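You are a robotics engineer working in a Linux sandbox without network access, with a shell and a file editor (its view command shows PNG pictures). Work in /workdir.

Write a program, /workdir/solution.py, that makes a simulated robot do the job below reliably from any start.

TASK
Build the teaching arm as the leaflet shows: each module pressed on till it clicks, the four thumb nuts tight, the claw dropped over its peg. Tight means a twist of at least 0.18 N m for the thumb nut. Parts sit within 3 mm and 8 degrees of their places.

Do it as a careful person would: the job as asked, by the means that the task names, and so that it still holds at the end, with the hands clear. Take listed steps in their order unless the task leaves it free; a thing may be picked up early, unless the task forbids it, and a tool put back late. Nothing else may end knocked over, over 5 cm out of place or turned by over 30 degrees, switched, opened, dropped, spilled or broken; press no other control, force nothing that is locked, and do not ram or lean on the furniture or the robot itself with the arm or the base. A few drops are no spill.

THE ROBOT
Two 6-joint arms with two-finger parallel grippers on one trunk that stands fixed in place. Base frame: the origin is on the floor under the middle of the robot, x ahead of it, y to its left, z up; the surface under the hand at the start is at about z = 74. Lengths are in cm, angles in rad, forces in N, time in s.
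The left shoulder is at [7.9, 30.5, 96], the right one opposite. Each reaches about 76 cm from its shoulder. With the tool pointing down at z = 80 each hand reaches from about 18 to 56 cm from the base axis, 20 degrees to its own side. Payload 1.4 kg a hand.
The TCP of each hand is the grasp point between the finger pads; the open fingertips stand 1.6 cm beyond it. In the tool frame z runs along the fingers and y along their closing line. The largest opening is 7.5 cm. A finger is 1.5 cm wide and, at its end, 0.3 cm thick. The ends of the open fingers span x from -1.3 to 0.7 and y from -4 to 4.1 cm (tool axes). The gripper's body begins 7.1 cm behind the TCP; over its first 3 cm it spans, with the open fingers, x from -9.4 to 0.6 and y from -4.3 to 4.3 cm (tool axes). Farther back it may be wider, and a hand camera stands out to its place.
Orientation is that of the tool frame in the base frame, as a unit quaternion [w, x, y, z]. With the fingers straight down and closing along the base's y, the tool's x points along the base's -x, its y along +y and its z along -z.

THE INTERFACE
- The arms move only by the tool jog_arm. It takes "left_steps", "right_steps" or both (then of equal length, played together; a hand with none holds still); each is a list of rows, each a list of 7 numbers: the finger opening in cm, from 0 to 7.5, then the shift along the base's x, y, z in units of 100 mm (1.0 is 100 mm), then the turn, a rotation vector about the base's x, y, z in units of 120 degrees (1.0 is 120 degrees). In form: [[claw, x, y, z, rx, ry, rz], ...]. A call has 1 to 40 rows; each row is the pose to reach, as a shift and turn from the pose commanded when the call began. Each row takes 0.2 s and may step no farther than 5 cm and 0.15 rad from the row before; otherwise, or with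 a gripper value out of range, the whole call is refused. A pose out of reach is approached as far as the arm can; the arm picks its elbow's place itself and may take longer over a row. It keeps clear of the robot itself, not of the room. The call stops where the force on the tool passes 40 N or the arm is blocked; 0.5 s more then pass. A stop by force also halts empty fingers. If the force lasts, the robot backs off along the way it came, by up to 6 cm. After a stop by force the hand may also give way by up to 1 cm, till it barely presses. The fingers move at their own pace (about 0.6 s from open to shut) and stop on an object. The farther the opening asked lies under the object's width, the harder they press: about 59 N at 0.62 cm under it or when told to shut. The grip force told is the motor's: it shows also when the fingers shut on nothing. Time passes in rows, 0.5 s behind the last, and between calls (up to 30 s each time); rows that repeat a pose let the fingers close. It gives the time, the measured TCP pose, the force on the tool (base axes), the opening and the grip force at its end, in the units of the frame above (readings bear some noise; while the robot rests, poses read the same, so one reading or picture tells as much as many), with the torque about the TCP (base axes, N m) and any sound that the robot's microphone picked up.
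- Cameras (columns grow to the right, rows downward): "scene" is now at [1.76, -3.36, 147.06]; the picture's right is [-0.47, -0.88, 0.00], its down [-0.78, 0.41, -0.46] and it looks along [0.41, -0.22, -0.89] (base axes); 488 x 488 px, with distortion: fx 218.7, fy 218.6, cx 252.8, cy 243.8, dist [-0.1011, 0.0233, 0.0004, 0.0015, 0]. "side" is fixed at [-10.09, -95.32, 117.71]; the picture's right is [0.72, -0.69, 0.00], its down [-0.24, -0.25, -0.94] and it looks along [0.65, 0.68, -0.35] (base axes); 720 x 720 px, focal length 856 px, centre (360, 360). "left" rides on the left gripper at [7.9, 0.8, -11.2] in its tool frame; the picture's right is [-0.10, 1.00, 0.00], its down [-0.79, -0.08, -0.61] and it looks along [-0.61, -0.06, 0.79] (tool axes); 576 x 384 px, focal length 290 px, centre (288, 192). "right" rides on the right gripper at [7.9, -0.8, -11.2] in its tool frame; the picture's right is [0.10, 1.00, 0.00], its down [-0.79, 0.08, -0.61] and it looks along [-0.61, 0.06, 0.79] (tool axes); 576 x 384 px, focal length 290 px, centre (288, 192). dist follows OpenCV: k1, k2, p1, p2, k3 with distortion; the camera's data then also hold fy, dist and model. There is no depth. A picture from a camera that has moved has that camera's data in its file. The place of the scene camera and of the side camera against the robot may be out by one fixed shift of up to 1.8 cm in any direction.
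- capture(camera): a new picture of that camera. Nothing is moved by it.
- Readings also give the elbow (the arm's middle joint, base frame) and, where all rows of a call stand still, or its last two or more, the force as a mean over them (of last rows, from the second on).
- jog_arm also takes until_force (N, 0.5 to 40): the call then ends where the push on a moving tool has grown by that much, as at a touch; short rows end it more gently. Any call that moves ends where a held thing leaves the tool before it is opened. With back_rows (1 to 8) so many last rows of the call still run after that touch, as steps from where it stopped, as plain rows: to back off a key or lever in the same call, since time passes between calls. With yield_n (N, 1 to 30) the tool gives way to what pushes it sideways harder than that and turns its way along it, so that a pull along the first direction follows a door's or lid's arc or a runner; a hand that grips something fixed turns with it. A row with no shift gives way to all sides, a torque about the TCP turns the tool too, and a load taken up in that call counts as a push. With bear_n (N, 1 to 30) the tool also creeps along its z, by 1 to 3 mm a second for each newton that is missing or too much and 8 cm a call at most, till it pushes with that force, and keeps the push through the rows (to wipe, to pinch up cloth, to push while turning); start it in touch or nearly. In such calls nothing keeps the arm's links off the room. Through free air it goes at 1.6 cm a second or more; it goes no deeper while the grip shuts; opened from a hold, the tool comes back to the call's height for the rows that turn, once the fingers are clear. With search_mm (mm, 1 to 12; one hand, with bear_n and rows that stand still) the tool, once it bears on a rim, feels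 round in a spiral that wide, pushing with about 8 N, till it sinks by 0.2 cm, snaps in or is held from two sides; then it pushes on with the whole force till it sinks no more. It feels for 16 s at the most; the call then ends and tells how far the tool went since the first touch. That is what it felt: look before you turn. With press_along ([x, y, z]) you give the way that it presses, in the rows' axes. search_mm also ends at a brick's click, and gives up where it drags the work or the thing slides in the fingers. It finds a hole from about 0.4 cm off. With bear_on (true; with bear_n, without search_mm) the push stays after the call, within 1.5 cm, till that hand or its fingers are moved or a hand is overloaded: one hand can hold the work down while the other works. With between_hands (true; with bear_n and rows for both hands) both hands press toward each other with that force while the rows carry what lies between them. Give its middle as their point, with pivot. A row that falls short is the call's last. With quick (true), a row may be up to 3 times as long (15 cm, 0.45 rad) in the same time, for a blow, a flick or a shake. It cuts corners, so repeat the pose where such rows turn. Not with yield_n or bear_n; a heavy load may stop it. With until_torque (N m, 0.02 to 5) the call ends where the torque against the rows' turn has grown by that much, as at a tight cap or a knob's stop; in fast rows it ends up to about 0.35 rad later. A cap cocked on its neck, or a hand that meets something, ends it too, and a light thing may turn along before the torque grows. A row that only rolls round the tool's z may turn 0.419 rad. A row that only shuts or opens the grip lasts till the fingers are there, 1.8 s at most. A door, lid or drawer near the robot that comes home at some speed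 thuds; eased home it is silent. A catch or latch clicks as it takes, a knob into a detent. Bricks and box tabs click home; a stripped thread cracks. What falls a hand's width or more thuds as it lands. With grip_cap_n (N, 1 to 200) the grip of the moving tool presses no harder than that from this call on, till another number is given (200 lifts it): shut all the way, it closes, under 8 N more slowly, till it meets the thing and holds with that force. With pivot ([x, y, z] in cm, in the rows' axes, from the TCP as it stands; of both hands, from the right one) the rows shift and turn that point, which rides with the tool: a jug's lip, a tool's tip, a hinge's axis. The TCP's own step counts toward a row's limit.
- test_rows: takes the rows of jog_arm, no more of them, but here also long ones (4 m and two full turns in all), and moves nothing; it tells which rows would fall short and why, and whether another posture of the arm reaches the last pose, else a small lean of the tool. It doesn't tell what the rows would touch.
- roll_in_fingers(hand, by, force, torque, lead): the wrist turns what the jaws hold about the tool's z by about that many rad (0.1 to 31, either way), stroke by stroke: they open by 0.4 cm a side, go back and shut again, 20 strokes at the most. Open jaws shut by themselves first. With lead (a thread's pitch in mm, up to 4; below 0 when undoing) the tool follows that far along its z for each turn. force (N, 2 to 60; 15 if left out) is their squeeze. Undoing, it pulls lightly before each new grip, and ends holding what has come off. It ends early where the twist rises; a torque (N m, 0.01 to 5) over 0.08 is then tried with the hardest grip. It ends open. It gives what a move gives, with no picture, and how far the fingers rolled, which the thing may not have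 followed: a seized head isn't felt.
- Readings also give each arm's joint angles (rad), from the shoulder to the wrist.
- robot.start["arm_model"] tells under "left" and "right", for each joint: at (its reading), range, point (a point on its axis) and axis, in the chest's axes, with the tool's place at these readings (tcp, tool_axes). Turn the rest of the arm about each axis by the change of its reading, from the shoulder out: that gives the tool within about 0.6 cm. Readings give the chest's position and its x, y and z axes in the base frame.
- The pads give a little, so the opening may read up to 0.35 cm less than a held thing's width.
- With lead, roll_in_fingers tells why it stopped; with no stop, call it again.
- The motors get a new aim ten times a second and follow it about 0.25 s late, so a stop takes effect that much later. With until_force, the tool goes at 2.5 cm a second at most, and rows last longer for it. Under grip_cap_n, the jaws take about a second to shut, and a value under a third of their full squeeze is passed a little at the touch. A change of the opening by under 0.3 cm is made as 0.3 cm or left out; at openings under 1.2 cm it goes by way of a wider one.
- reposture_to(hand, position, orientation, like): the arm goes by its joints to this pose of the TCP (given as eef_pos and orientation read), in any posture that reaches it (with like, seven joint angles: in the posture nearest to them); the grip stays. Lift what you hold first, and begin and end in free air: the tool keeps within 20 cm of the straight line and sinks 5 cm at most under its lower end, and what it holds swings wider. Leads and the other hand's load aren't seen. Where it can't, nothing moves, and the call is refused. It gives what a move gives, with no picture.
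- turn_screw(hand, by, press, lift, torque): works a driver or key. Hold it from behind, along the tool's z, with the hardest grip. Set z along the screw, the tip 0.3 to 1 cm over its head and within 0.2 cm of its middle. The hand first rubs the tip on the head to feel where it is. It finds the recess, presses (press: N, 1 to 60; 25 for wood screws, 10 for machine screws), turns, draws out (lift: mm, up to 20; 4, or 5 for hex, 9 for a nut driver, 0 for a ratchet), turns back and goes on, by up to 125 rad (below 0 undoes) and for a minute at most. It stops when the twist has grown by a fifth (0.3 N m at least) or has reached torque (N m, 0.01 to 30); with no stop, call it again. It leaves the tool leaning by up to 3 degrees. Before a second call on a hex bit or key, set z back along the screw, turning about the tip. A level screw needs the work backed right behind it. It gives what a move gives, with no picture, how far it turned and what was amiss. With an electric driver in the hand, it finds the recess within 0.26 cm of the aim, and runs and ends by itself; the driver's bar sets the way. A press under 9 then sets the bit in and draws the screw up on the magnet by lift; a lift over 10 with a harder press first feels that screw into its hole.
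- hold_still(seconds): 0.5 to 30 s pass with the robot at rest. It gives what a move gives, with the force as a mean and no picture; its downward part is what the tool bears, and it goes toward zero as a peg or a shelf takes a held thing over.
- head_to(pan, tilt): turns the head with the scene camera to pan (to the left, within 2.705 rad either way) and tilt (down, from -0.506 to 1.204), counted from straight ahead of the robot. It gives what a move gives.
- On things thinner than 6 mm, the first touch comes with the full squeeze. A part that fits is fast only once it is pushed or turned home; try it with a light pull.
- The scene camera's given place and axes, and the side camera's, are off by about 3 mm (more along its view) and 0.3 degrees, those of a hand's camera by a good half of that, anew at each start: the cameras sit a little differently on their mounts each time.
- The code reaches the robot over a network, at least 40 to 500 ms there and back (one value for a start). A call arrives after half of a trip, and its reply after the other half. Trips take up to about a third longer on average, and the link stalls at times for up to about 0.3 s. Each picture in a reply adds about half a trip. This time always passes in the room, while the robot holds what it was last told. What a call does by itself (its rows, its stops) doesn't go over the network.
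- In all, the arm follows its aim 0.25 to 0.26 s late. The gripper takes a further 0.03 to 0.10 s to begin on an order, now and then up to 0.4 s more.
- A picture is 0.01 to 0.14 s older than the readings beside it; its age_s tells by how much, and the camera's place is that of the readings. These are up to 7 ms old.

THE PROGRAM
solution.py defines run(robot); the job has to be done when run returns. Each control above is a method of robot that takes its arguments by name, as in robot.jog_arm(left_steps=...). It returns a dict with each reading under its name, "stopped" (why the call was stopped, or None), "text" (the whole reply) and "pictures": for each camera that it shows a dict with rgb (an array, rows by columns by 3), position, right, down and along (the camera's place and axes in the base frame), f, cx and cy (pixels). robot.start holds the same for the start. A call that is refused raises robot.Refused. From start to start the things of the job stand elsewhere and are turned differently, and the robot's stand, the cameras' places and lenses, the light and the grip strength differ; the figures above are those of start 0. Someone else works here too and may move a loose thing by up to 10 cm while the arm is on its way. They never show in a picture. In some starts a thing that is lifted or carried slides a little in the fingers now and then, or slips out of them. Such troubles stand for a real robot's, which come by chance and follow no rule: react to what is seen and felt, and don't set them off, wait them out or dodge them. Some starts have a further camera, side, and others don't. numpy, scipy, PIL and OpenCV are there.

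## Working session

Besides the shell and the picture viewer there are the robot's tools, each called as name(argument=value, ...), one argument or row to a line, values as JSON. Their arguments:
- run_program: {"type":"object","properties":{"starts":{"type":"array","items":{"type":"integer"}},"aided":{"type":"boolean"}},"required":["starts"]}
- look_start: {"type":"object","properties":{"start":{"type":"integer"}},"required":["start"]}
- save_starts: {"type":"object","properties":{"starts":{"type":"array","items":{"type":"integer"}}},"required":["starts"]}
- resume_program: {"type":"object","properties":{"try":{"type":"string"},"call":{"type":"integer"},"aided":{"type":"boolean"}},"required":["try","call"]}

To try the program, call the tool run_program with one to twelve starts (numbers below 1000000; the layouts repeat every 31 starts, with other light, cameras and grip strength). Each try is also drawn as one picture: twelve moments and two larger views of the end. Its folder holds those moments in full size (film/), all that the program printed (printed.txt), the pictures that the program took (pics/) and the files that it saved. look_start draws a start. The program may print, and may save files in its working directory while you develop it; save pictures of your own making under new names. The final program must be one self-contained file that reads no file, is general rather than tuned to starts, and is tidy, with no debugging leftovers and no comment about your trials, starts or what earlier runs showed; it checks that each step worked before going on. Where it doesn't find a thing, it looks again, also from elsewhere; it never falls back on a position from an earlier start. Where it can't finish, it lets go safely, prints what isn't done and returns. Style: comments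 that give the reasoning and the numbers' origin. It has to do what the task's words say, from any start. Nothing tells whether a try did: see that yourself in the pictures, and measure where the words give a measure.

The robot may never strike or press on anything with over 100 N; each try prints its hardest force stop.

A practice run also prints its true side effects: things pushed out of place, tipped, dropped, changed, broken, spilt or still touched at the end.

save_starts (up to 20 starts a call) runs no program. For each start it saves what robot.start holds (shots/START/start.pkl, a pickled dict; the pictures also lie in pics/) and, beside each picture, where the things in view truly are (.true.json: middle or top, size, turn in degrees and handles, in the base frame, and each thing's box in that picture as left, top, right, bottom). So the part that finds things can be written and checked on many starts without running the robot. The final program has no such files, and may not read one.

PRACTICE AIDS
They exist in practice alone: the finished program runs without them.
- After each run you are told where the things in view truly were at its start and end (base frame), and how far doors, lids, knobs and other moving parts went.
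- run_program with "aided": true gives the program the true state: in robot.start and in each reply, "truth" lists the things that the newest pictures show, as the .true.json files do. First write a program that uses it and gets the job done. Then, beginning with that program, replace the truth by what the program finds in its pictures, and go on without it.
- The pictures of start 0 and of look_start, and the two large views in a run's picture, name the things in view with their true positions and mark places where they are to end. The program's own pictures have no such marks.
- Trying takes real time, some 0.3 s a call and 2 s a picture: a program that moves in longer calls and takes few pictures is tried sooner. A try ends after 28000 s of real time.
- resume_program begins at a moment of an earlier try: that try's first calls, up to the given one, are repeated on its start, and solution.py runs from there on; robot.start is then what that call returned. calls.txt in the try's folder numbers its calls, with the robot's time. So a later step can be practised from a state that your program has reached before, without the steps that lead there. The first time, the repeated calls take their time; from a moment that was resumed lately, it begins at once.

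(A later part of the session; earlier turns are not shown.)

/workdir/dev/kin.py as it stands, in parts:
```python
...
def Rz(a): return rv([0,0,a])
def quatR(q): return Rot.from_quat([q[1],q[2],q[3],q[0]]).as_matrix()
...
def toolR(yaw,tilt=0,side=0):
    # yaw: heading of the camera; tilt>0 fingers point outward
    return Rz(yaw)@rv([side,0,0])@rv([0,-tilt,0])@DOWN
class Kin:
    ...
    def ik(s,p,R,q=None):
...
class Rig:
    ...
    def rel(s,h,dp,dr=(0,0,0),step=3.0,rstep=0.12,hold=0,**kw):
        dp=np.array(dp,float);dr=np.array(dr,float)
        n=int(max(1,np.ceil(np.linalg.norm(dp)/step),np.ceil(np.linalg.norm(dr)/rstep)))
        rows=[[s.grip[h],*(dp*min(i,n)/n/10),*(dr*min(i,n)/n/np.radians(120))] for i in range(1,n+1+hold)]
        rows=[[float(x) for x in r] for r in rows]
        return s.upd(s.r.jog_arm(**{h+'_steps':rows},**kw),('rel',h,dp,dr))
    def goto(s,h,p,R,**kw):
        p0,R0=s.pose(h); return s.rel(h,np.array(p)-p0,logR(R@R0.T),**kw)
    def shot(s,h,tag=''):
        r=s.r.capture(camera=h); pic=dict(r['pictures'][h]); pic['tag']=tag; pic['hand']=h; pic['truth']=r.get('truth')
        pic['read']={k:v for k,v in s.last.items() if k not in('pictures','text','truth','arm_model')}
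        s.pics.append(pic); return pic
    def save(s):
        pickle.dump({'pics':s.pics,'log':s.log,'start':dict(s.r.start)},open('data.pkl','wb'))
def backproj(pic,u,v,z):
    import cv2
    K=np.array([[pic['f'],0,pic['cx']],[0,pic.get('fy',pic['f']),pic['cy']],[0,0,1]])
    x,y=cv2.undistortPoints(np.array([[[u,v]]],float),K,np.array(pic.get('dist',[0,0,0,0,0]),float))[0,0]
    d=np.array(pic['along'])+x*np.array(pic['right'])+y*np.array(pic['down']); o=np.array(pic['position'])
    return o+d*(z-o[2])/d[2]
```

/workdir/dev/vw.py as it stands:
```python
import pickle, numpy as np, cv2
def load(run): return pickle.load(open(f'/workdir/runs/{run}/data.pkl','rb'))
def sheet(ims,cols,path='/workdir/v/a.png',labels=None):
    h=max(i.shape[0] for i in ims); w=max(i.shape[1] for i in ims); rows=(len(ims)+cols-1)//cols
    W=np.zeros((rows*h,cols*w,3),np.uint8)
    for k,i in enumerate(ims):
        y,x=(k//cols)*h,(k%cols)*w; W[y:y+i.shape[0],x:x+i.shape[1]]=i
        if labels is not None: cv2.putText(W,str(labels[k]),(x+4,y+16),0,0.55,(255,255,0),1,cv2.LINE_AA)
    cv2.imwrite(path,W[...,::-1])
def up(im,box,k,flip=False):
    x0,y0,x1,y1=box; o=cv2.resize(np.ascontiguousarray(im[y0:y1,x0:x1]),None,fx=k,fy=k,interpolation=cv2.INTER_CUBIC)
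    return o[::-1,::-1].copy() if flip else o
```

View /workdir/v/a.png

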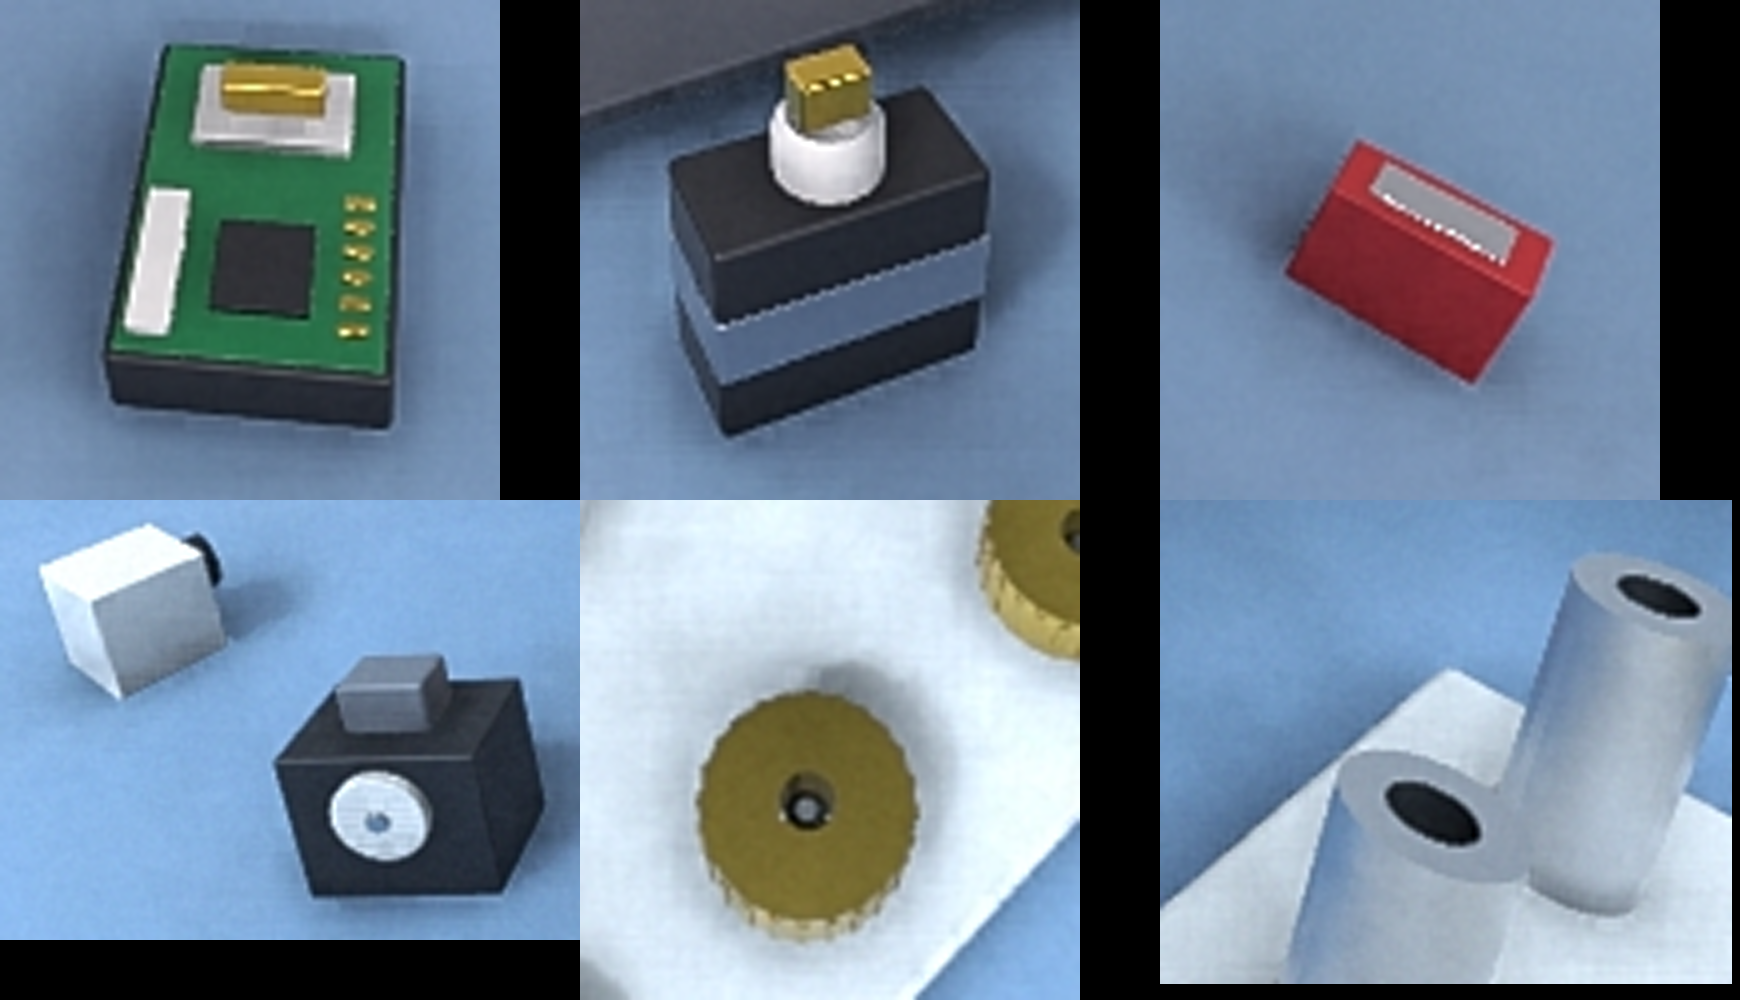

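View /workdir/v/b.png

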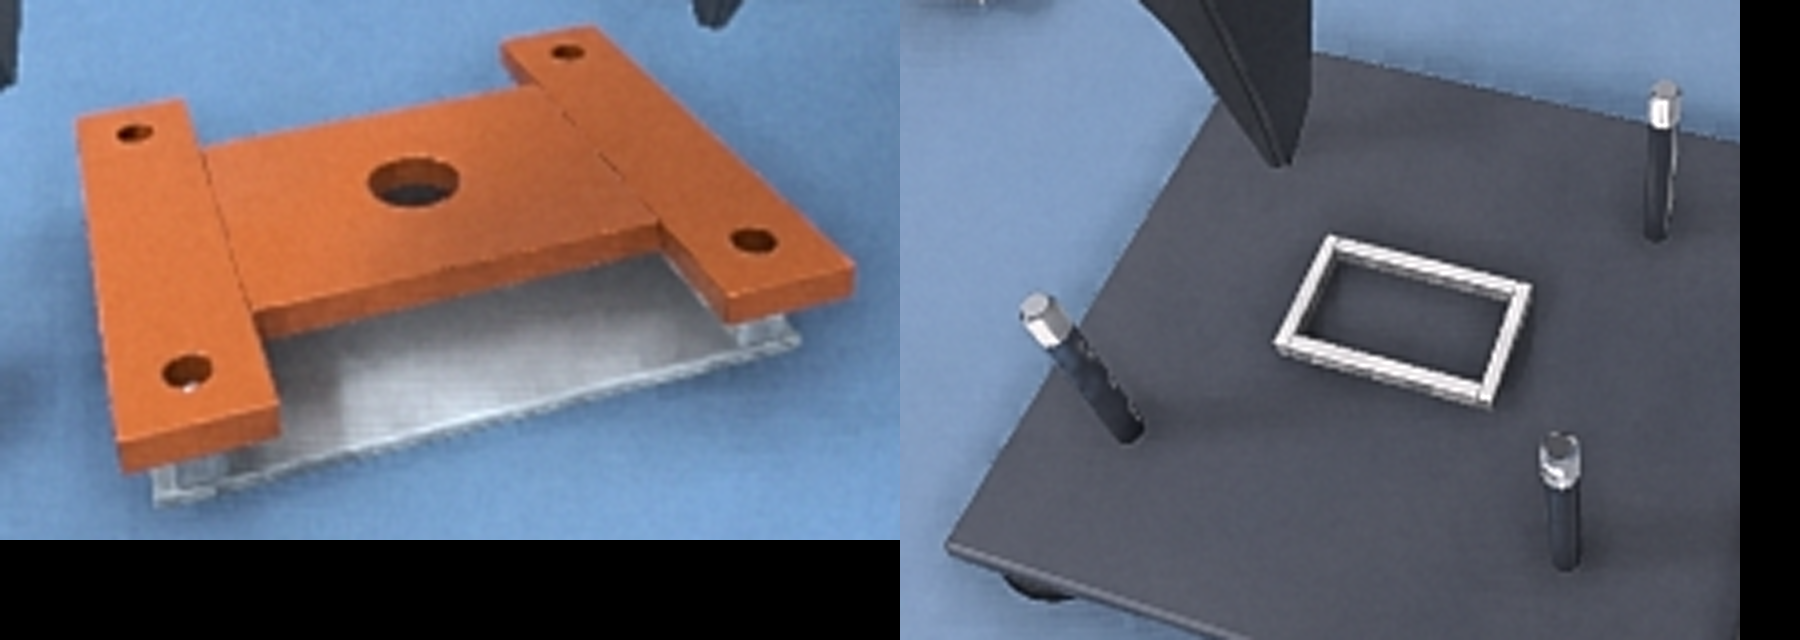

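```bash
cd /workdir; cat > /tmp/m.py <<'EOF'
import sys; sys.path.insert(0,'dev')
from kin import *
np.set_printoptions(precision=2,suppress=True,linewidth=200)
st=pickle.load(open('shots/0/start.pkl','rb')); sd=st['pictures']['side']
def uv(p): return 40+p[0]/2.5-.5,290+p[1]/2.5-.5
def loc(p,z,c,yaw): return Rz(np.radians(-yaw))@(backproj(sd,*uv(p),z)-np.r_[c,74])
def hgt(foot,top,z):
    a=backproj(sd,*uv(foot),z); zs=np.arange(z,z+9,.02); return zs[np.argmin([np.linalg.norm((backproj(sd,*uv(top),k)-a)[:2]) for k in zs])]-z
B=((47.9,-25.8),-97)
print('stud h',[hgt(a,b,75.4) for a,b in zip([(513,308),(641,275),(611,375),(744,335)],[(509,208),(638,178),(609,266),(743,231)])])
for n,z,ps in [('plate',75.4,[(438,314),(665,250),(940,405),(690,490)]),('stud',75.4,[(513,308),(641,275),(611,375),(744,335)]),('studtop',80.5,[(509,210),(638,180),(609,268),(743,233)]),('sv',75.8,[(577,305),(622,288),(678,320),(636,340)]),('bat',75.8,[(612,408),(684,382),(766,436),(694,463)]),('brd',75.8,[(733,372),(818,341),(903,392),(820,422)])]:
    print(n,[loc(p,z,*B)[:2] for p in ps])
print('tray',[loc(p,74.8,(43.5,6.7),-83)[:2] for p in [(50,190),(195,150),(420,225),(272,280)]], 'sp',loc((356,153),78.6,(43.5,6.7),-83),'nut',loc((273,230),76.1,(43.5,6.7),-83))
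print('deck',[loc(p,76,(61.6,-2.5),-96)[:2] for p in [(475,142),(606,110),(717,160),(580,190),(593,149)]])
print('large',[loc(p,74,(55.6,-50),-90) for p in [(1151,512),(1236,545)]],hgt((1151,512),(1156,430),74),hgt((1151,512),(1151,495),74))
print('upper',[loc(p,74,(52.5,-57),-90) for p in [(1241,602),(1310,630),(1356,600)]],hgt((1310,630),(1322,487),74))
print('fore',[loc(p,74,(61,-45),-90) for p in [(1068,408),(1190,432)]],hgt((1068,408),(1071,372),74))
print('elb',hgt((462,140),(462,95),74),'head',hgt((523,88),(523,54),74),[loc(p,74,(72,15),-90) for p in [(523,88),(540,95),(562,90)]])
print('batt',[loc(p,74,(45.4,-44.8),-82) for p in [(867,541),(987,586),(1025,560)]],hgt((987,586),(987,543),74))
print('board',[loc(p,74,(39.5,-56.1),-87) for p in [(971,724),(1104,792),(1173,742)]],hgt((1104,792),(1104,757),74))
print('servo',hgt((429,451),(429,380),74),hgt((429,451),(429,428),74),hgt((429,451),(429,405),74))
print('disc',hgt((996,372),(996,348),74))
EOF
python3 /tmp/m.py
```

```text
stud h [np.float64(5.2399999999989575), np.float64(5.2599999999989535), np.float64(5.37999999999893), np.float64(5.319999999998942)]
plate [array([-11.12,  -6.14]), array([-11.42,   7.26]), array([11.11,  7.02]), array([10.97, -6.22])]
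stud [array([-9.57, -2.86]), array([-9.33,  4.43]), array([-0.23, -3.04]), array([-0.2 ,  4.38])]
studtop [array([-9.66, -2.76]), array([-9.46,  4.49]), array([-0.59, -2.74]), array([-0.46,  4.56])]
sv [array([-7.22, -0.61]), array([-7.69,  2.27]), array([-2.78,  2.34]), array([-2.04, -0.52])]
bat [array([ 3.36, -5.21]), array([ 3.07, -1.23]), array([ 9.56, -1.37]), array([ 9.75, -5.2 ])]
brd [array([3.53, 1.13]), array([3.15, 6.26]), array([9.75, 6.01]), array([9.89, 1.27])]
tray [array([-10.85,  -4.25]), array([-10.18,   5.12]), array([9.63, 5.47]), array([ 9.63, -4.47])] sp [6.31 4.12 4.6 ] nut [ 6.77 -2.07  2.1 ]
deck [array([-6.28, -3.9 ]), array([-6.59,  5.46]), array([5.01, 5.56]), array([ 4.36, -3.31]), array([-0.97,  0.94])]
large [array([-1.4 , -0.97,  0.  ]), array([ 2.63, -0.66,  0.  ])] 3.779999999999248 0.7999999999998408
upper [array([-1.69, -1.  ,  0.  ]), array([ 1.26, -0.77,  0.  ]), array([1.28, 2.32, 0.  ])] 6.039999999998798
fore [array([-4.97, -1.38,  0.  ]), array([0.33, 0.7 , 0.  ])] 1.819999999999638
elb 2.919999999999419 head 2.3599999999995305 [array([-0.66, -1.63,  0.  ]), array([ 1.33, -1.73,  0.  ]), array([ 1.48, -0.02,  0.  ])]
batt [array([-2.77, -0.59,  0.  ]), array([ 2.96, -0.48,  0.  ]), array([3.05, 2.1 , 0.  ])] 1.899999999999622
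board [array([-2.65, -1.31,  0.  ]), array([ 3.  , -1.29,  0.  ]), array([3.08, 2.63, 0.  ])] 1.3599999999997294
servo 3.4199999999993196 1.1199999999997772 2.2199999999995583
disc 1.2399999999997533
```

```bash
cd /workdir; cat > dev/core.py <<'EOF'
import numpy as np, cv2
from scipy.spatial import ConvexHull

def unit(v): return v/np.linalg.norm(v,axis=-1,keepdims=True)
def turn(v): return cv2.Rodrigues(np.array(v,float))[0]
def turn_of(R): return cv2.Rodrigues(np.ascontiguousarray(R,float))[0].ravel()
def pose(p=(0,0,0),R=None,yaw=0.):
    T=np.eye(4); T[:3,:3]=turn([0,0,yaw]) if R is None else R; T[:3,3]=p; return T
def inv(T): return pose(-T[:3,:3].T@T[:3,3],T[:3,:3].T)
def move(T,P): return np.asarray(P,float)@T[:3,:3].T+T[:3,3]
def step(x): return pose(x[:3],turn(x[3:]))
def step_of(T): return np.r_[T[:3,3],turn_of(T[:3,:3])]

(ANY,TABLE,BLACK,SLATE,GREY,WHITE,ORANGE,GOLD,GREEN,RED,BLUE,ALU,STEEL,FINGER)=range(14)
MATN='any table black slate grey white orange gold green red blue alu steel finger'.split()
def box(m,x,y,z,yaw=0.):
    r=np.array([(-a/2,a/2) if np.isscalar(a) else a for a in (x,y,z)],float)
    return r.mean(1),(r[:,1]-r[:,0])/2,turn([0,0,yaw]),False,m
def rod(m,d,x,y,z):
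    k=[i for i,a in enumerate((x,y,z)) if not np.isscalar(a)][0]; a=(x,y,z)[k]
    c=np.array([np.mean(v) for v in (x,y,z)])
    return c,np.array([d/2,d/2,abs(a[1]-a[0])/2]),np.roll(np.eye(3),k+1,0),True,m
def frame(m,x,y,lx,ly,w,z):
    return [box(m,(x-lx/2,x+lx/2),(y+s*(ly-w)/2-w/2,y+s*(ly-w)/2+w/2),z) for s in(-1,1)]+[box(m,(x+s*(lx-w)/2-w/2,x+s*(lx-w)/2+w/2),(y-ly/2,y+ly/2),z) for s in(-1,1)]
CORN=np.array([[x,y,z] for x in(-1,1) for y in(-1,1) for z in(-1,1)],float)
class Shape:
    def __init__(s,solids):
        s.C,s.H,s.R,s.round,s.mat=map(np.array,zip(*solids))
        s.corners=(s.C[:,None]+np.einsum('mij,mkj->mki',s.R,CORN*s.H[:,None])).reshape(-1,3)
        s.lo,s.hi=s.corners.min(0),s.corners.max(0); s.mid=(s.lo+s.hi)/2; s.radius=np.linalg.norm(s.hi-s.lo)/2
    def cast(s,o,d):
        """first hit of rays o+t*d (own frame): t, material, normal"""
        oo=np.einsum('mji,mj->mi',s.R,o-s.C)[:,:,None].astype('f4'); dd=(s.R.transpose(0,2,1)@d.T).astype('f4')+1e-9
        h=s.H[:,:,None].astype('f4'); mid=-oo/dd; half=np.abs(h/dd); near=mid-half; far=mid+half
        r=s.round
        if r.any():
            a=dd[r,0]**2+dd[r,1]**2; b=-(oo[r,0]*dd[r,0]+oo[r,1]*dd[r,1])/a
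            q=(h[r,0]**2-(oo[r,0]+b*dd[r,0])**2-(oo[r,1]+b*dd[r,1])**2)/a
            w=np.sign(q)*np.sqrt(np.abs(q))
            near[r,0]=near[r,1]=b-w; far[r,0]=far[r,1]=b+w
        t=near.max(1); t[(t>far.min(1))|(t<0)]=np.inf
        m=t.argmin(0); i=np.arange(len(d)); t=t[m,i]; k=near[m,:,i].argmax(1)
        n=np.zeros((len(d),3)); n[i,k]=-np.sign(dd[m,k,i])
        side=s.round[m]&(k<2)&np.isfinite(t)
        n[side,:2]=(oo[m[side],:2,0]+t[side,None]*dd[m[side],:2,i[side]])/s.H[m[side],:2]
        return t,s.mat[m],np.einsum('nij,nj->ni',s.R[m],n)
    def edges(s,eye,gap):
        """solid index, place in the solid's unit cube and direction of points on the edges facing the eye"""
        I,U,D=[],[],[]
        for m in range(len(s.C)):
            e=s.R[m].T@(eye-s.C[m]); h=s.H[m]; n0=len(U)
            def line(k,u):
                n=int(2*h[k]/gap+.5)
                if n:
                    p=np.tile(u,(n,1)).astype(float); p[:,k]=(np.arange(n)+.5)/n*2-1; U.append(p); D.append(np.tile(np.eye(3)[k],(n,1)))
            if s.round[m]:
                n=max(8,int(2*np.pi*h[0]/gap)); a=np.arange(n)*2*np.pi/n; c,sn=np.cos(a),np.sin(a)
                for z in(-1,1):
                    ok=(z*e[2]>h[2])|(c*e[0]+sn*e[1]>h[0])
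                    if h[2]<.03 and z*e[2]<0: continue
                    U.append(np.c_[c,sn,np.full(n,z)][ok]); D.append(np.c_[-sn,c,0*c][ok])
                r=np.hypot(e[0],e[1])
                if r>h[0]*1.05:
                    for a in np.arctan2(e[1],e[0])+np.array([-1,1])*np.arccos(h[0]/r): line(2,[np.cos(a),np.sin(a),0])
            else:
                for k in range(3):
                    i,j=(k+1)%3,(k+2)%3
                    for a in(-1,1):
                        for b in(-1,1):
                            if h[i]<.03 and a*e[i]<0 or h[j]<.03 and b*e[j]<0: continue
                            if a*e[i]>h[i] or b*e[j]>h[j]:
                                u=np.zeros(3); u[i],u[j]=a,b; line(k,u)
            I+= [m]*sum(len(u) for u in U[n0:])
        I=np.array(I,int); U=np.vstack(U); D=np.vstack(D)
        return I,U,np.einsum('nij,nj->ni',s.R[I],D)
    def points(s,I,U): return s.C[I]+np.einsum('nij,nj->ni',s.R[I],U*s.H[I])
class Hull:
    def __init__(s,P,mat):
        s.corners=np.array(P,float); s.eq=np.unique(ConvexHull(s.corners).equations.round(6),axis=0); s.mat=mat
        s.mid=(s.corners.min(0)+s.corners.max(0))/2; s.radius=np.linalg.norm(s.corners-s.mid,axis=1).max()
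    def cast(s,o,d):
        den=d@s.eq[:,:3].T+1e-12; t=-(s.eq[:,:3]@o+s.eq[:,3])/den
        near=np.where(den<0,t,-np.inf); far=np.where(den>0,t,np.inf).min(1); k=near.argmax(1); t=near.max(1)
        t[(t>far)|(t<0)]=np.inf
        return t,np.full(len(d),s.mat),s.eq[k,:3]
def cast(items,d,table):
    """items: (shape, pose in camera frame); d: rays (z=1); table: pose of the table plane in camera frame"""
    n=table[:3,2]; t=(n@table[:3,3])/(d@n+1e-12); t[t<0]=np.inf
    mat=np.where(t<200,TABLE,ANY); N=np.tile(n,(len(d),1)); who=np.full(len(d),-1); dn=unit(d)
    for k,(sh,T) in enumerate(items):
        c=move(T,sh.mid); b=dn@c
        i=np.flatnonzero((c@c-b*b<sh.radius**2)&(b>-sh.radius))
        if len(i):
            tk,mk,nk=sh.cast(-T[:3,:3].T@T[:3,3],d[i]@T[:3,:3]); hit=tk<t[i]+1e-3; hit&=np.isfinite(tk); i=i[hit]
            t[i],mat[i],N[i],who[i]=tk[hit],mk[hit],nk[hit]@T[:3,:3].T,k
    return t,mat,N,who
EOF
cat > dev/shapes.py <<'EOF'
from core import *
import json,os
PAR=dict(
 base=dict(lx=22.2,ly=13.4,z=1.4,th=.5,sx0=-9.0,sx1=0.2,sy=3.6,sd=.55,sz=6.5,tz=5.7,vx=-4.4,vlx=4.7,vly=2.7,fw=.3,fz=1.8,bx=7.0,by=-3.6,blx=6.3,bly=3.7,cx=7.0,cy=3.3,clx=6.3,cly=4.7,ux=9.5,uy=5.1,ud=3.2),
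 battery=dict(lx=5.6,ly=3.0,z=1.9),
 board=dict(lx=5.6,ly=4.0,z=1.3,gz=1.42,gx=5.4,gy=3.8,hx=1.5,hlx=1.4,hly=2.4,hz=1.7,plx=.6,ply=1.6,pz=2.4,chx=-1.3,chy=0.,chl=1.4,chz=1.55,wx=-1.2,wy=1.45,wlx=2.4,wly=.6,wz=1.7),
 radio=dict(lx=1.4,ly=2.4,z=1.96,mx=.8,my=1.7),
 servo=dict(lx=4.0,ly=2.0,z=3.4,b0=1.1,b1=2.2,cd=1.4,cz=4.4,px=1.0,py=.6,pz=5.3),
 spacer=dict(d=1.4,z=3.8,hd=.66),
 nut=dict(d=2.6,z=1.3,hd=.62),
 deck=dict(lx=11.2,ly=9.4,z=.6,ew=2.0,wy=5.4,hx=4.6,hy=3.6,hd=.7,cd=1.6),
 stand=dict(lx=11.2,ly=8.6,z=.3),
 tray=dict(lx=20.,ly=10.,z=.8),
 disc=dict(d=5.2,z=1.3,px=1.4,py=1.0,pz=2.2),
 shoulder=dict(lx=4.0,ly=2.6,z=3.6,oz=.6,ox=4.1,oy=2.7,hd=2.1,hz=1.9,ht=.2,px=1.4,py=1.0,pz=4.5),
 upper=dict(lx=3.0,ly=3.4,t=.3,z=6.0,ix=2.8,b=1.4,t0=5.2,px=1.2,py=1.0,pz=6.9,hd=1.,h0=2.4,h1=4.1),
 elbow=dict(lx=3.0,ly=2.4,z=2.8,hd=1.5,hz=1.6,ht=.2,px=1.4,py=1.0,pz=3.7),
 forearm=dict(x0=-1.4,x1=1.4,ly=2.2,z=1.7,x2=6.4,t=.25,fz=.4,fy=1.7,x3=9.6,px=1.4,py=1.0,pz=2.6,qx=8.2,qlx=1.2,qly=.8,qz=1.2),
 head=dict(lx=2.2,ly=2.2,z=2.2,hd=1.3,hz=1.3,ht=.4),
 claw=dict(lx=2.8,ly=3.0,z=2.05,gx=.5,gy=.72,gd=1.35,gz=2.2,ax=1.4,ay=1.2,bx=3.7,by=2.35,cx=6.1,cy=1.6,t=.45,z0=.4,z1=1.6),
)
if os.path.exists('/workdir/dev/par.json'):
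    for k,v in json.load(open('/workdir/dev/par.json')).items(): PAR[k].update({a:b for a,b in v.items() if a in PAR[k]})
class NS:
    def __init__(s,d): s.__dict__.update(d)
def span(c,l): return (c-l/2,c+l/2)
def build(name,par=None):
    p=NS(par or PAR[name]); S=(-1,1)
    if name=='base':
        o=[box(SLATE,p.lx,p.ly,(p.z-p.th,p.z))]
        for x in(p.sx0,p.sx1):
            for s in S: o+=[rod(STEEL,p.sd,x,s*p.sy,(p.z,p.tz)),rod(ALU,p.sd,x,s*p.sy,(p.tz,p.sz))]
        o+=frame(WHITE,p.vx,0,p.vlx,p.vly,p.fw,(p.z,p.fz))+frame(WHITE,p.bx,p.by,p.blx,p.bly,p.fw,(p.z,p.fz))+frame(WHITE,p.cx,p.cy,p.clx,p.cly,p.fw,(p.z,p.fz))
        o+=[rod(BLACK,p.ud,a*p.ux,b*p.uy,(0,.15)) for a in S for b in S]
    if name=='battery': o=[box(BLUE,p.lx,p.ly,(0,p.z))]
    if name=='board': o=[box(BLACK,p.lx,p.ly,(0,p.z)),box(GREEN,p.gx,p.gy,(p.z,p.gz)),box(WHITE,span(p.hx,p.hlx),p.hly,(p.gz,p.hz)),box(GOLD,span(p.hx,p.plx),p.ply,(p.hz,p.pz)),box(BLACK,span(p.chx,p.chl),span(p.chy,p.chl),(p.gz,p.chz)),box(WHITE,span(p.wx,p.wlx),span(p.wy,p.wly),(p.gz,p.wz))]
    if name=='radio': o=[box(RED,p.lx,p.ly,(0,p.z)),box(ALU,p.mx,p.my,(p.z,p.z+.04))]
    if name=='servo': o=[box(BLACK,p.lx,p.ly,(0,p.b0)),box(STEEL,p.lx,p.ly,(p.b0,p.b1)),box(BLACK,p.lx,p.ly,(p.b1,p.z)),rod(WHITE,p.cd,0,0,(p.z,p.cz)),box(GOLD,p.px,p.py,(p.cz,p.pz))]
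    if name=='spacer': o=[rod(ALU,p.d,0,0,(0,p.z)),rod(BLACK,p.hd,0,0,(-.01,p.z+.01))]
    if name=='nut': o=[rod(GOLD,p.d,0,0,(0,p.z)),rod(ANY,p.hd,0,0,(-.01,p.z+.01))]
    if name=='deck':
        o=[box(ORANGE,p.lx-.1,p.wy,(0,p.z))]+[box(ORANGE,span(s*(p.lx-p.ew)/2,p.ew),p.ly,(0,p.z)) for s in S]
        o+=[rod(ANY,p.hd,a*p.hx,b*p.hy,(p.z-.01,p.z+.01)) for a in S for b in S]+[rod(ANY,p.cd,0,0,(p.z-.01,p.z+.01))]
    if name in('stand','tray'): o=[box(WHITE,p.lx,p.ly,(0,p.z))]
    if name=='disc': o=[rod(WHITE,p.d,0,0,(0,p.z)),box(GREY,p.px,p.py,(p.z,p.pz))]
    if name=='shoulder': o=[box(ORANGE,p.ox,p.oy,(0,p.oz)),box(BLACK,p.lx,p.ly,(p.oz,p.z)),box(GREY,p.px,p.py,(p.z,p.pz)),rod(WHITE,p.hd,0,(-p.ly/2-p.ht,p.ly/2+p.ht),p.hz)]
    if name=='elbow': o=[box(BLACK,p.lx,p.ly,(0,p.z)),box(GREY,p.px,p.py,(p.z,p.pz)),rod(WHITE,p.hd,0,(-p.ly/2-p.ht,p.ly/2+p.ht),p.hz)]
    if name=='upper':
        o=[box(ORANGE,p.lx,span(s*(p.ly-p.t)/2,p.t),(0,p.z)) for s in S]+[box(SLATE,p.ix,p.ly-2*p.t,(0,p.b)),box(GREY,p.ix,p.ly-2*p.t,(p.t0,p.z)),box(GREY,p.px,p.py,(p.z,p.pz))]
        o+=[rod(ANY,p.hd,0,span(s*(p.ly-p.t)/2,p.t+.02),z) for s in S for z in(p.h0,p.h1)]
    if name=='forearm':
        o=[box(ORANGE,(p.x0,p.x1),p.ly,(0,p.z))]+[box(ORANGE,(p.x1,p.x2),span(s*(p.ly-p.t)/2,p.t),(0,p.z)) for s in S]+[box(ORANGE,(p.x1,p.x3),p.fy,(0,p.fz)),box(GREY,p.px,p.py,(p.z,p.pz)),box(GREY,span(p.qx,p.qlx),p.qly,(p.fz,p.qz))]
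    if name=='head': o=[box(WHITE,p.lx,p.ly,(0,p.z)),rod(BLACK,p.hd,(p.lx/2,p.lx/2+p.ht),0,p.hz)]
    if name=='claw':
        o=[box(BLACK,p.lx,p.ly,(0,p.z))]+[rod(WHITE,p.gd,p.gx,s*p.gy,(p.z,p.gz)) for s in S]
        for s in S:
            for (x0,y0),(x1,y1) in(((p.ax,p.ay),(p.bx,p.by)),((p.bx,p.by),(p.cx,p.cy))):
                o.append(box(GREY,span((x0+x1)/2,np.hypot(x1-x0,y1-y0)),span(s*(y0+y1)/2,p.t),(p.z0,p.z1),s*np.arctan2(y1-y0,x1-x0)))
    return Shape(o)
EOF
cat > solution.py <<'EOF'
import sys; sys.path.insert(0,'/workdir/dev')
from kin import *
D=np.radians
def run(robot):
    g=Rig(robot)
    def view(h,target,yaw,tilt,back,tag,zmin=83):
        R=toolR(D(yaw),D(tilt))
        cam=np.array([7.9,0.8 if h=='left' else -0.8,-11.2]); al=np.array([-0.61,-0.06 if h=='left' else 0.06,0.79]); dn=np.array([-0.79,-0.08 if h=='left' else 0.08,-0.61])
        d=al-0.25*dn; d/=np.linalg.norm(d)
        for b in range(back,back+12):
            p=np.array(target)-R@(cam+d*b)
            q,e=g.kin[h].ik(p,R,g.q(h))
            if e<0.05 and p[2]>=zmin: break
        else: return
        g.goto(h,p,R,hold=2)
        g.shot(h,tag)
    # fingers over the bare table
    for h,s in(('left',1),('right',-1)):
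        g.goto(h,[26,s*12,96],toolR(0,-0.1)); g.goto(h,[26,s*12,84],toolR(0,-0.2))
        for o in(7.5,5,2.6,0):
            g.grip[h]=o; g.rel(h,[0,0,0],hold=5); g.shot(h,'finger')
        g.grip[h]=7.5; g.goto(h,[30,s*45,96],toolR(0,0.2))
    T={t['name']:t['centre'] for t in robot.start['truth']}
    B=np.array(T['arm base'])
    for h,s in(('left',1),('right',-1)):
        for yaw,tilt,dy in[(-30,10,5),(-30,30,0),(0,30,4),(0,20,-4),(-60,20,0),(-90,30,-3),(20,30,0),(-10,40,0)]:
            view(h,B+[0,dy,-1],s*yaw,tilt,20,'base',84)
        if h=='left':
            for n in('deck plate','thumb nut','base servo'):
                for yaw,tilt in[(-60,20),(-10,25),(40,25)]: view(h,T[n],yaw,tilt,17,n,81)
            for yaw,tilt in[(-40,30),(0,30),(30,35)]: view(h,(64,30,76),yaw,tilt,17,'elb',81)
        else:
            for n in('control board','battery pack','turret disc','claw'):
                for yaw,tilt in[(-60,25),(-10,25),(45,25)]: view(h,T[n],yaw,tilt,17,n,82)
            g.goto(h,[45,-30,90],toolR(D(60),0)); g.shot('side','side')
        g.goto(h,[30,s*45,96],toolR(0,0.2))
    g.shot('scene','scene')
    g.save()
    print([(i,p['tag']) for i,p in enumerate(g.pics)])
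EOF
```

```text
(no output)
```

run_program(
  starts=[24,18],
  aided=true,
)

```text
start 24: the program ran to its end; ended at 182 s after 107 calls; force stops 0; side effects: none; picture: runs/005_start24/film.png
truly, at the start (base frame, cm): arm base middle [48.5, -3.2, 77.2], turned -90.0 degrees; battery pack middle [36.9, -19.1, 74.9], turned -55.0 degrees; spacer middle [52.2, 39.9, 76.7], turned -94.0 degrees; spacer middle [51.8, 34.9, 76.7], turned -94.0 degrees; spacer middle [51.5, 30.0, 76.7], turned -94.0 degrees; spacer middle [51.2, 25.0, 76.7], turned -94.0 degrees; deck plate middle [61.2, 22.9, 75.7], turned -88.0 degrees; claw middle [63.1, -32.0, 75.1], turned -83.0 degrees; control board middle [44.6, -21.3, 75.2], turned -91.0 degrees; radio module middle [47.0, -33.3, 75.0], turned -85.0 degrees; base servo middle [35.3, 12.1, 76.6], turned -67.0 degrees; thumb nut middle [46.6, 40.3, 75.4], turned -94.0 degrees; thumb nut middle [46.2, 35.3, 75.4], turned -94.0 degrees; thumb nut middle [45.9, 30.3, 75.4], turned -94.0 degrees; thumb nut middle [45.6, 25.3, 75.4], turned -94.0 degrees; turret disc middle [54.6, -19.9, 75.1], turned -116.0 degrees
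truly, at the end (base frame, cm): arm base middle [48.5, -3.2, 77.2], turned -90.0 degrees; battery pack middle [36.9, -19.1, 74.9], turned -55.0 degrees; spacer middle [52.2, 39.9, 76.7], turned -94.0 degrees; spacer middle [51.8, 34.9, 76.7], turned -94.0 degrees; spacer middle [51.5, 30.0, 76.7], turned -94.0 degrees; spacer middle [51.2, 25.0, 76.7], turned -94.0 degrees; deck plate middle [61.2, 22.9, 75.7], turned -88.0 degrees; claw middle [63.1, -32.0, 75.1], turned -83.0 degrees; control board middle [44.6, -21.3, 75.2], turned -91.0 degrees; radio module middle [47.0, -33.3, 75.0], turned -85.0 degrees; base servo middle [31.9, 10.7, 75.0], turned -67.0 degrees; thumb nut middle [46.6, 40.3, 75.4], turned -94.0 degrees; thumb nut middle [46.2, 35.3, 75.4], turned -94.0 degrees; thumb nut middle [45.9, 30.3, 75.4], turned -94.0 degrees; thumb nut middle [45.6, 25.3, 75.4], turned -94.0 degrees; turret disc middle [54.6, -19.9, 75.1], turned -116.0 degrees
[(0, 'finger'), (1, 'finger'), (2, 'finger'), (3, 'finger'), (4, 'finger'), (5, 'finger'), (6, 'finger'), (7, 'finger'), (8, 'base'), (9, 'base'), (10, 'base'), (11, 'base'), (12, 'base'), (13, 'base'), (14, 'base'), (15, 'base'), (16, 'deck plate'), (17, 'deck plate'), (18, 'deck plate'), (19, 'thumb nut'), (20, 'thumb nut'), (21, 'thumb nut'), (22, 'base servo'), (23, 'base servo'), (24, 'base servo'), (25, 'elb'), (26, 'elb'), (27, 'elb'), (28, 'base'), (29, 'base'), (30, 'base'), (31, 'base'), (32, 'base'), (33, 'base'), (34, 'base'), (35, 'base'), (36, 'control board'), (37, 'control board'), (38, 'control board'), (39, 'battery pack'), (40, 'battery pack'), (41, 'battery pack'), (42, 'turret disc'), (43, 'turret disc'), (44, 'turret disc'), (45, 'claw'), (46, 'claw'), (47, 'claw'), (48, 'side'), (49, 'scene')]

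start 18: the program ran to its end; ended at 207 s after 107 calls; force stops 0; side effects: none; picture: runs/005_start18/film.png
truly, at the start (base frame, cm): arm base middle [49.6, -0.5, 77.2], turned -85.0 degrees; battery pack middle [36.0, -8.3, 74.9], turned -106.0 degrees; spacer middle [36.4, 41.0, 76.7], turned -64.0 degrees; spacer middle [38.6, 36.5, 76.7], turned -64.0 degrees; spacer middle [40.8, 32.0, 76.7], turned -64.0 degrees; spacer middle [43.1, 27.5, 76.7], turned -64.0 degrees; deck plate middle [55.7, 21.9, 75.7], turned -85.0 degrees; claw middle [56.3, -27.9, 75.1], turned -109.0 degrees; control board middle [47.5, -27.0, 75.2], turned -77.0 degrees; radio module middle [33.7, -24.8, 75.0], turned -76.0 degrees; base servo middle [36.8, 9.9, 76.6], turned -98.0 degrees; thumb nut middle [31.4, 38.5, 75.4], turned -64.0 degrees; thumb nut middle [33.6, 34.0, 75.4], turned -64.0 degrees; thumb nut middle [35.8, 29.5, 75.4], turned -64.0 degrees; thumb nut middle [38.0, 25.0, 75.4], turned -64.0 degrees; turret disc middle [57.7, -17.0, 75.1], turned -90.0 degrees
truly, at the end (base frame, cm): arm base middle [49.6, -0.5, 77.2], turned -85.0 degrees; battery pack middle [36.0, -8.3, 74.9], turned -106.0 degrees; spacer middle [36.4, 41.0, 76.7], turned -64.0 degrees; spacer middle [38.6, 36.5, 76.7], turned -64.0 degrees; spacer middle [40.8, 32.0, 76.7], turned -64.0 degrees; spacer middle [43.1, 27.5, 76.7], turned -64.0 degrees; deck plate middle [55.7, 21.9, 75.7], turned -85.0 degrees; claw middle [56.3, -27.9, 75.1], turned -109.0 degrees; control board middle [47.5, -27.0, 75.2], turned -77.0 degrees; radio module middle [33.7, -24.8, 75.0], turned -76.0 degrees; base servo middle [36.8, 9.9, 76.6], turned -98.0 degrees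; thumb nut middle [31.4, 38.5, 75.4], turned -64.0 degrees; thumb nut middle [33.6, 34.0, 75.4], turned -64.0 degrees; thumb nut middle [35.8, 29.5, 75.4], turned -64.0 degrees; thumb nut middle [38.0, 25.0, 75.4], turned -64.0 degrees; turret disc middle [57.7, -17.0, 75.1], turned -90.0 degrees
[(0, 'finger'), (1, 'finger'), (2, 'finger'), (3, 'finger'), (4, 'finger'), (5, 'finger'), (6, 'finger'), (7, 'finger'), (8, 'base'), (9, 'base'), (10, 'base'), (11, 'base'), (12, 'base'), (13, 'base'), (14, 'base'), (15, 'base'), (16, 'deck plate'), (17, 'deck plate'), (18, 'deck plate'), (19, 'thumb nut'), (20, 'thumb nut'), (21, 'thumb nut'), (22, 'base servo'), (23, 'base servo'), (24, 'base servo'), (25, 'elb'), (26, 'elb'), (27, 'elb'), (28, 'base'), (29, 'base'), (30, 'base'), (31, 'base'), (32, 'base'), (33, 'base'), (34, 'base'), (35, 'base'), (36, 'control board'), (37, 'control board'), (38, 'control board'), (39, 'battery pack'), (40, 'battery pack'), (41, 'battery pack'), (42, 'turret disc'), (43, 'turret disc'), (44, 'turret disc'), (45, 'claw'), (46, 'claw'), (47, 'claw'), (48, 'side'), (49, 'scene')]
```

```bash
cd /workdir; ls -la --time-style=full-iso runs/*/data.pkl runs/*/solution.py
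```

```text
-rw-r--r-- 1 agent agent     1308 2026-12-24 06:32:42.594996555 +0000 runs/003_start0/solution.py
-rw-r--r-- 1 agent agent 29780244 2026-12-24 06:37:46.800851038 +0000 runs/004_start0/data.pkl
-rw-r--r-- 1 agent agent     1897 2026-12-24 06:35:53.655974301 +0000 runs/004_start0/solution.py
-rw-r--r-- 1 agent agent 37939489 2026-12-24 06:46:29.004827586 +0000 runs/005_start18/data.pkl
-rw-r--r-- 1 agent agent     1922 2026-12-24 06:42:37.156495553 +0000 runs/005_start18/solution.py
-rw-r--r-- 1 agent agent 37939491 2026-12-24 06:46:08.908828489 +0000 runs/005_start24/data.pkl
-rw-r--r-- 1 agent agent     1922 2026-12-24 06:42:36.115857376 +0000 runs/005_start24/solution.py
```

```bash
cd /workdir; ls dev runs; python3 -c "
import sys; sys.path.insert(0,'dev')
from vw import *
P=load('005_start18')['pics']
sheet([P[i]['rgb'] for i in (0,2,3,4,6,7)],3,'v/a.png')
Q=load('005_start24')['pics']
print([P[i]['read']['right_finger_gap'] for i in range(4,8)])
for i,p in enumerate(Q):
    t=[t for t in p['truth'] if t['name']=='base servo']
    if t and t[0]['centre'][2]<76: print(i,p['tag'],p['position'],Q[i-1]['position']); break
sheet([P[48]['rgb'],Q[48]['rgb']],2,'v/b.png')
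"
```

```text
dev:
__pycache__
core.py
kin.py
shapes.py
vw.py

runs:
003_start0
004_start0
005_start18
005_start24
[7.5, 5.0, 2.6, 0.0]
22 base servo [29.85 22.62 88.9 ] [34.59 16.43 88.01]
```

View /workdir/v/a.png

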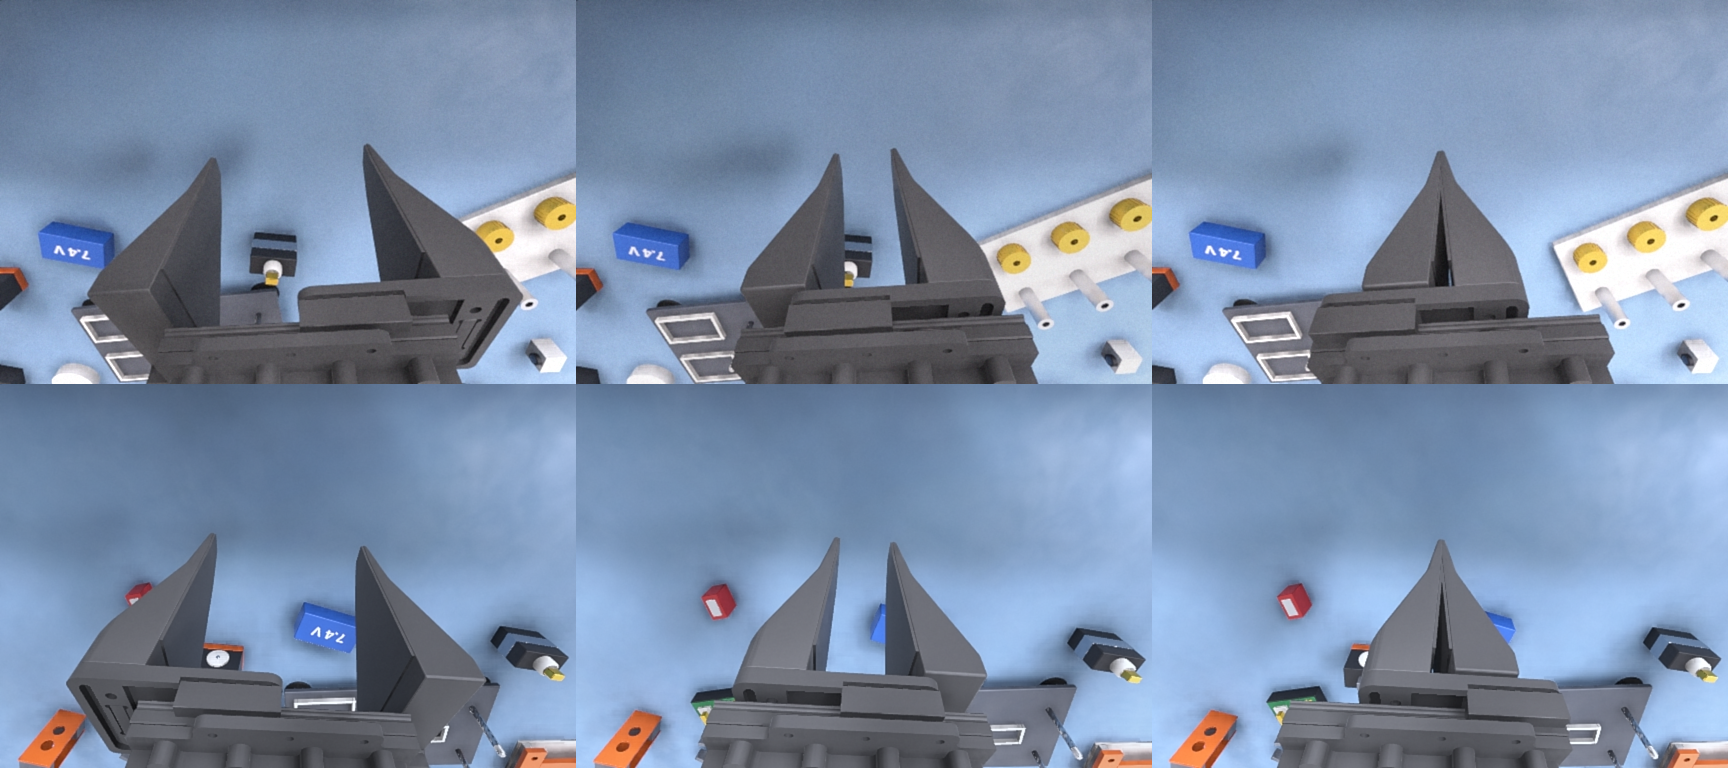

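View /workdir/v/b.png

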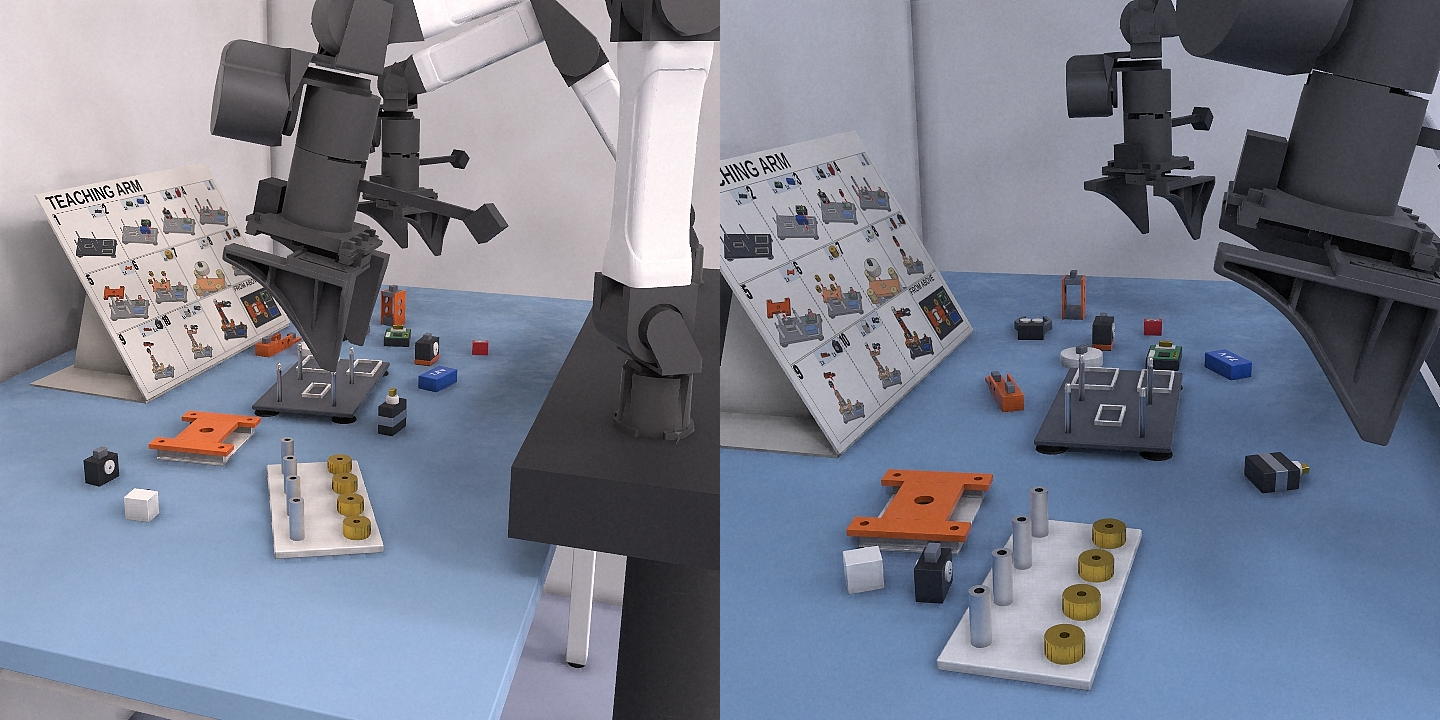

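```bash
cd /workdir; cat > /tmp/m.py <<'EOF'
import sys; sys.path.insert(0,'dev')
from kin import *
from core import *
from vw import *
np.set_printoptions(precision=3,suppress=True,linewidth=200)
M={'left':[],'right':[]}
for s in range(31):
    st=pickle.load(open(f'shots/{s}/start.pkl','rb'))
    for h in M:
        k=Kin(st,h); pic=st['pictures'][h]
        Tc=pose(pic['position'],np.array([pic['right'],pic['down'],pic['along']]).T)
        Tt=pose(st[h+'_eef_pos'],quatR(st[h+'_orientation']))
        M[h].append((inv(Tt)@Tc)[:3].ravel())
for h in M: print(h,np.mean(M[h],0).reshape(3,4),np.std(M[h],0).reshape(3,4),sep='\n')
ims=[]
for s in range(0,16):
    st=pickle.load(open(f'shots/{s}/start.pkl','rb')); im=st['pictures']['right']['rgb']
    ims.append(np.hstack([up(im,(190,135,235,185),4),up(im,(345,135,390,185),4)]))
    ims[-1][60]=255; ims[-1][:,92]=255; ims[-1][:,180+72]=255
sheet(ims,4,'v/a.png')
P=load('005_start18')['pics']
im=np.vstack([up(P[i]['rgb'],(60,130,500,320),3.5) for i in (4,6)])
for x in range(100,500,50): im[:,int((x-60+.5)*3.5)]=(255,255,0)
for y in range(150,320,50): im[int((y-130+.5)*3.5)]=(255,255,0); im[665+int((y-130+.5)*3.5)]=(255,255,0)
sheet([im],1,'v/b.png')
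EOF
python3 /tmp/m.py
```

```text
left
[[ -0.097  -0.787  -0.609   7.889]
 [  0.995  -0.077  -0.06    0.776]
 [  0.     -0.612   0.791 -11.242]]
[[0.001 0.001 0.001 0.077]
 [0.    0.001 0.001 0.078]
 [0.001 0.001 0.001 0.014]]
right
[[  0.098  -0.787  -0.609   7.891]
 [  0.995   0.077   0.06   -0.779]
 [ -0.     -0.612   0.791 -11.261]]
[[0.001 0.001 0.001 0.041]
 [0.    0.001 0.001 0.044]
 [0.001 0.001 0.001 0.017]]
```

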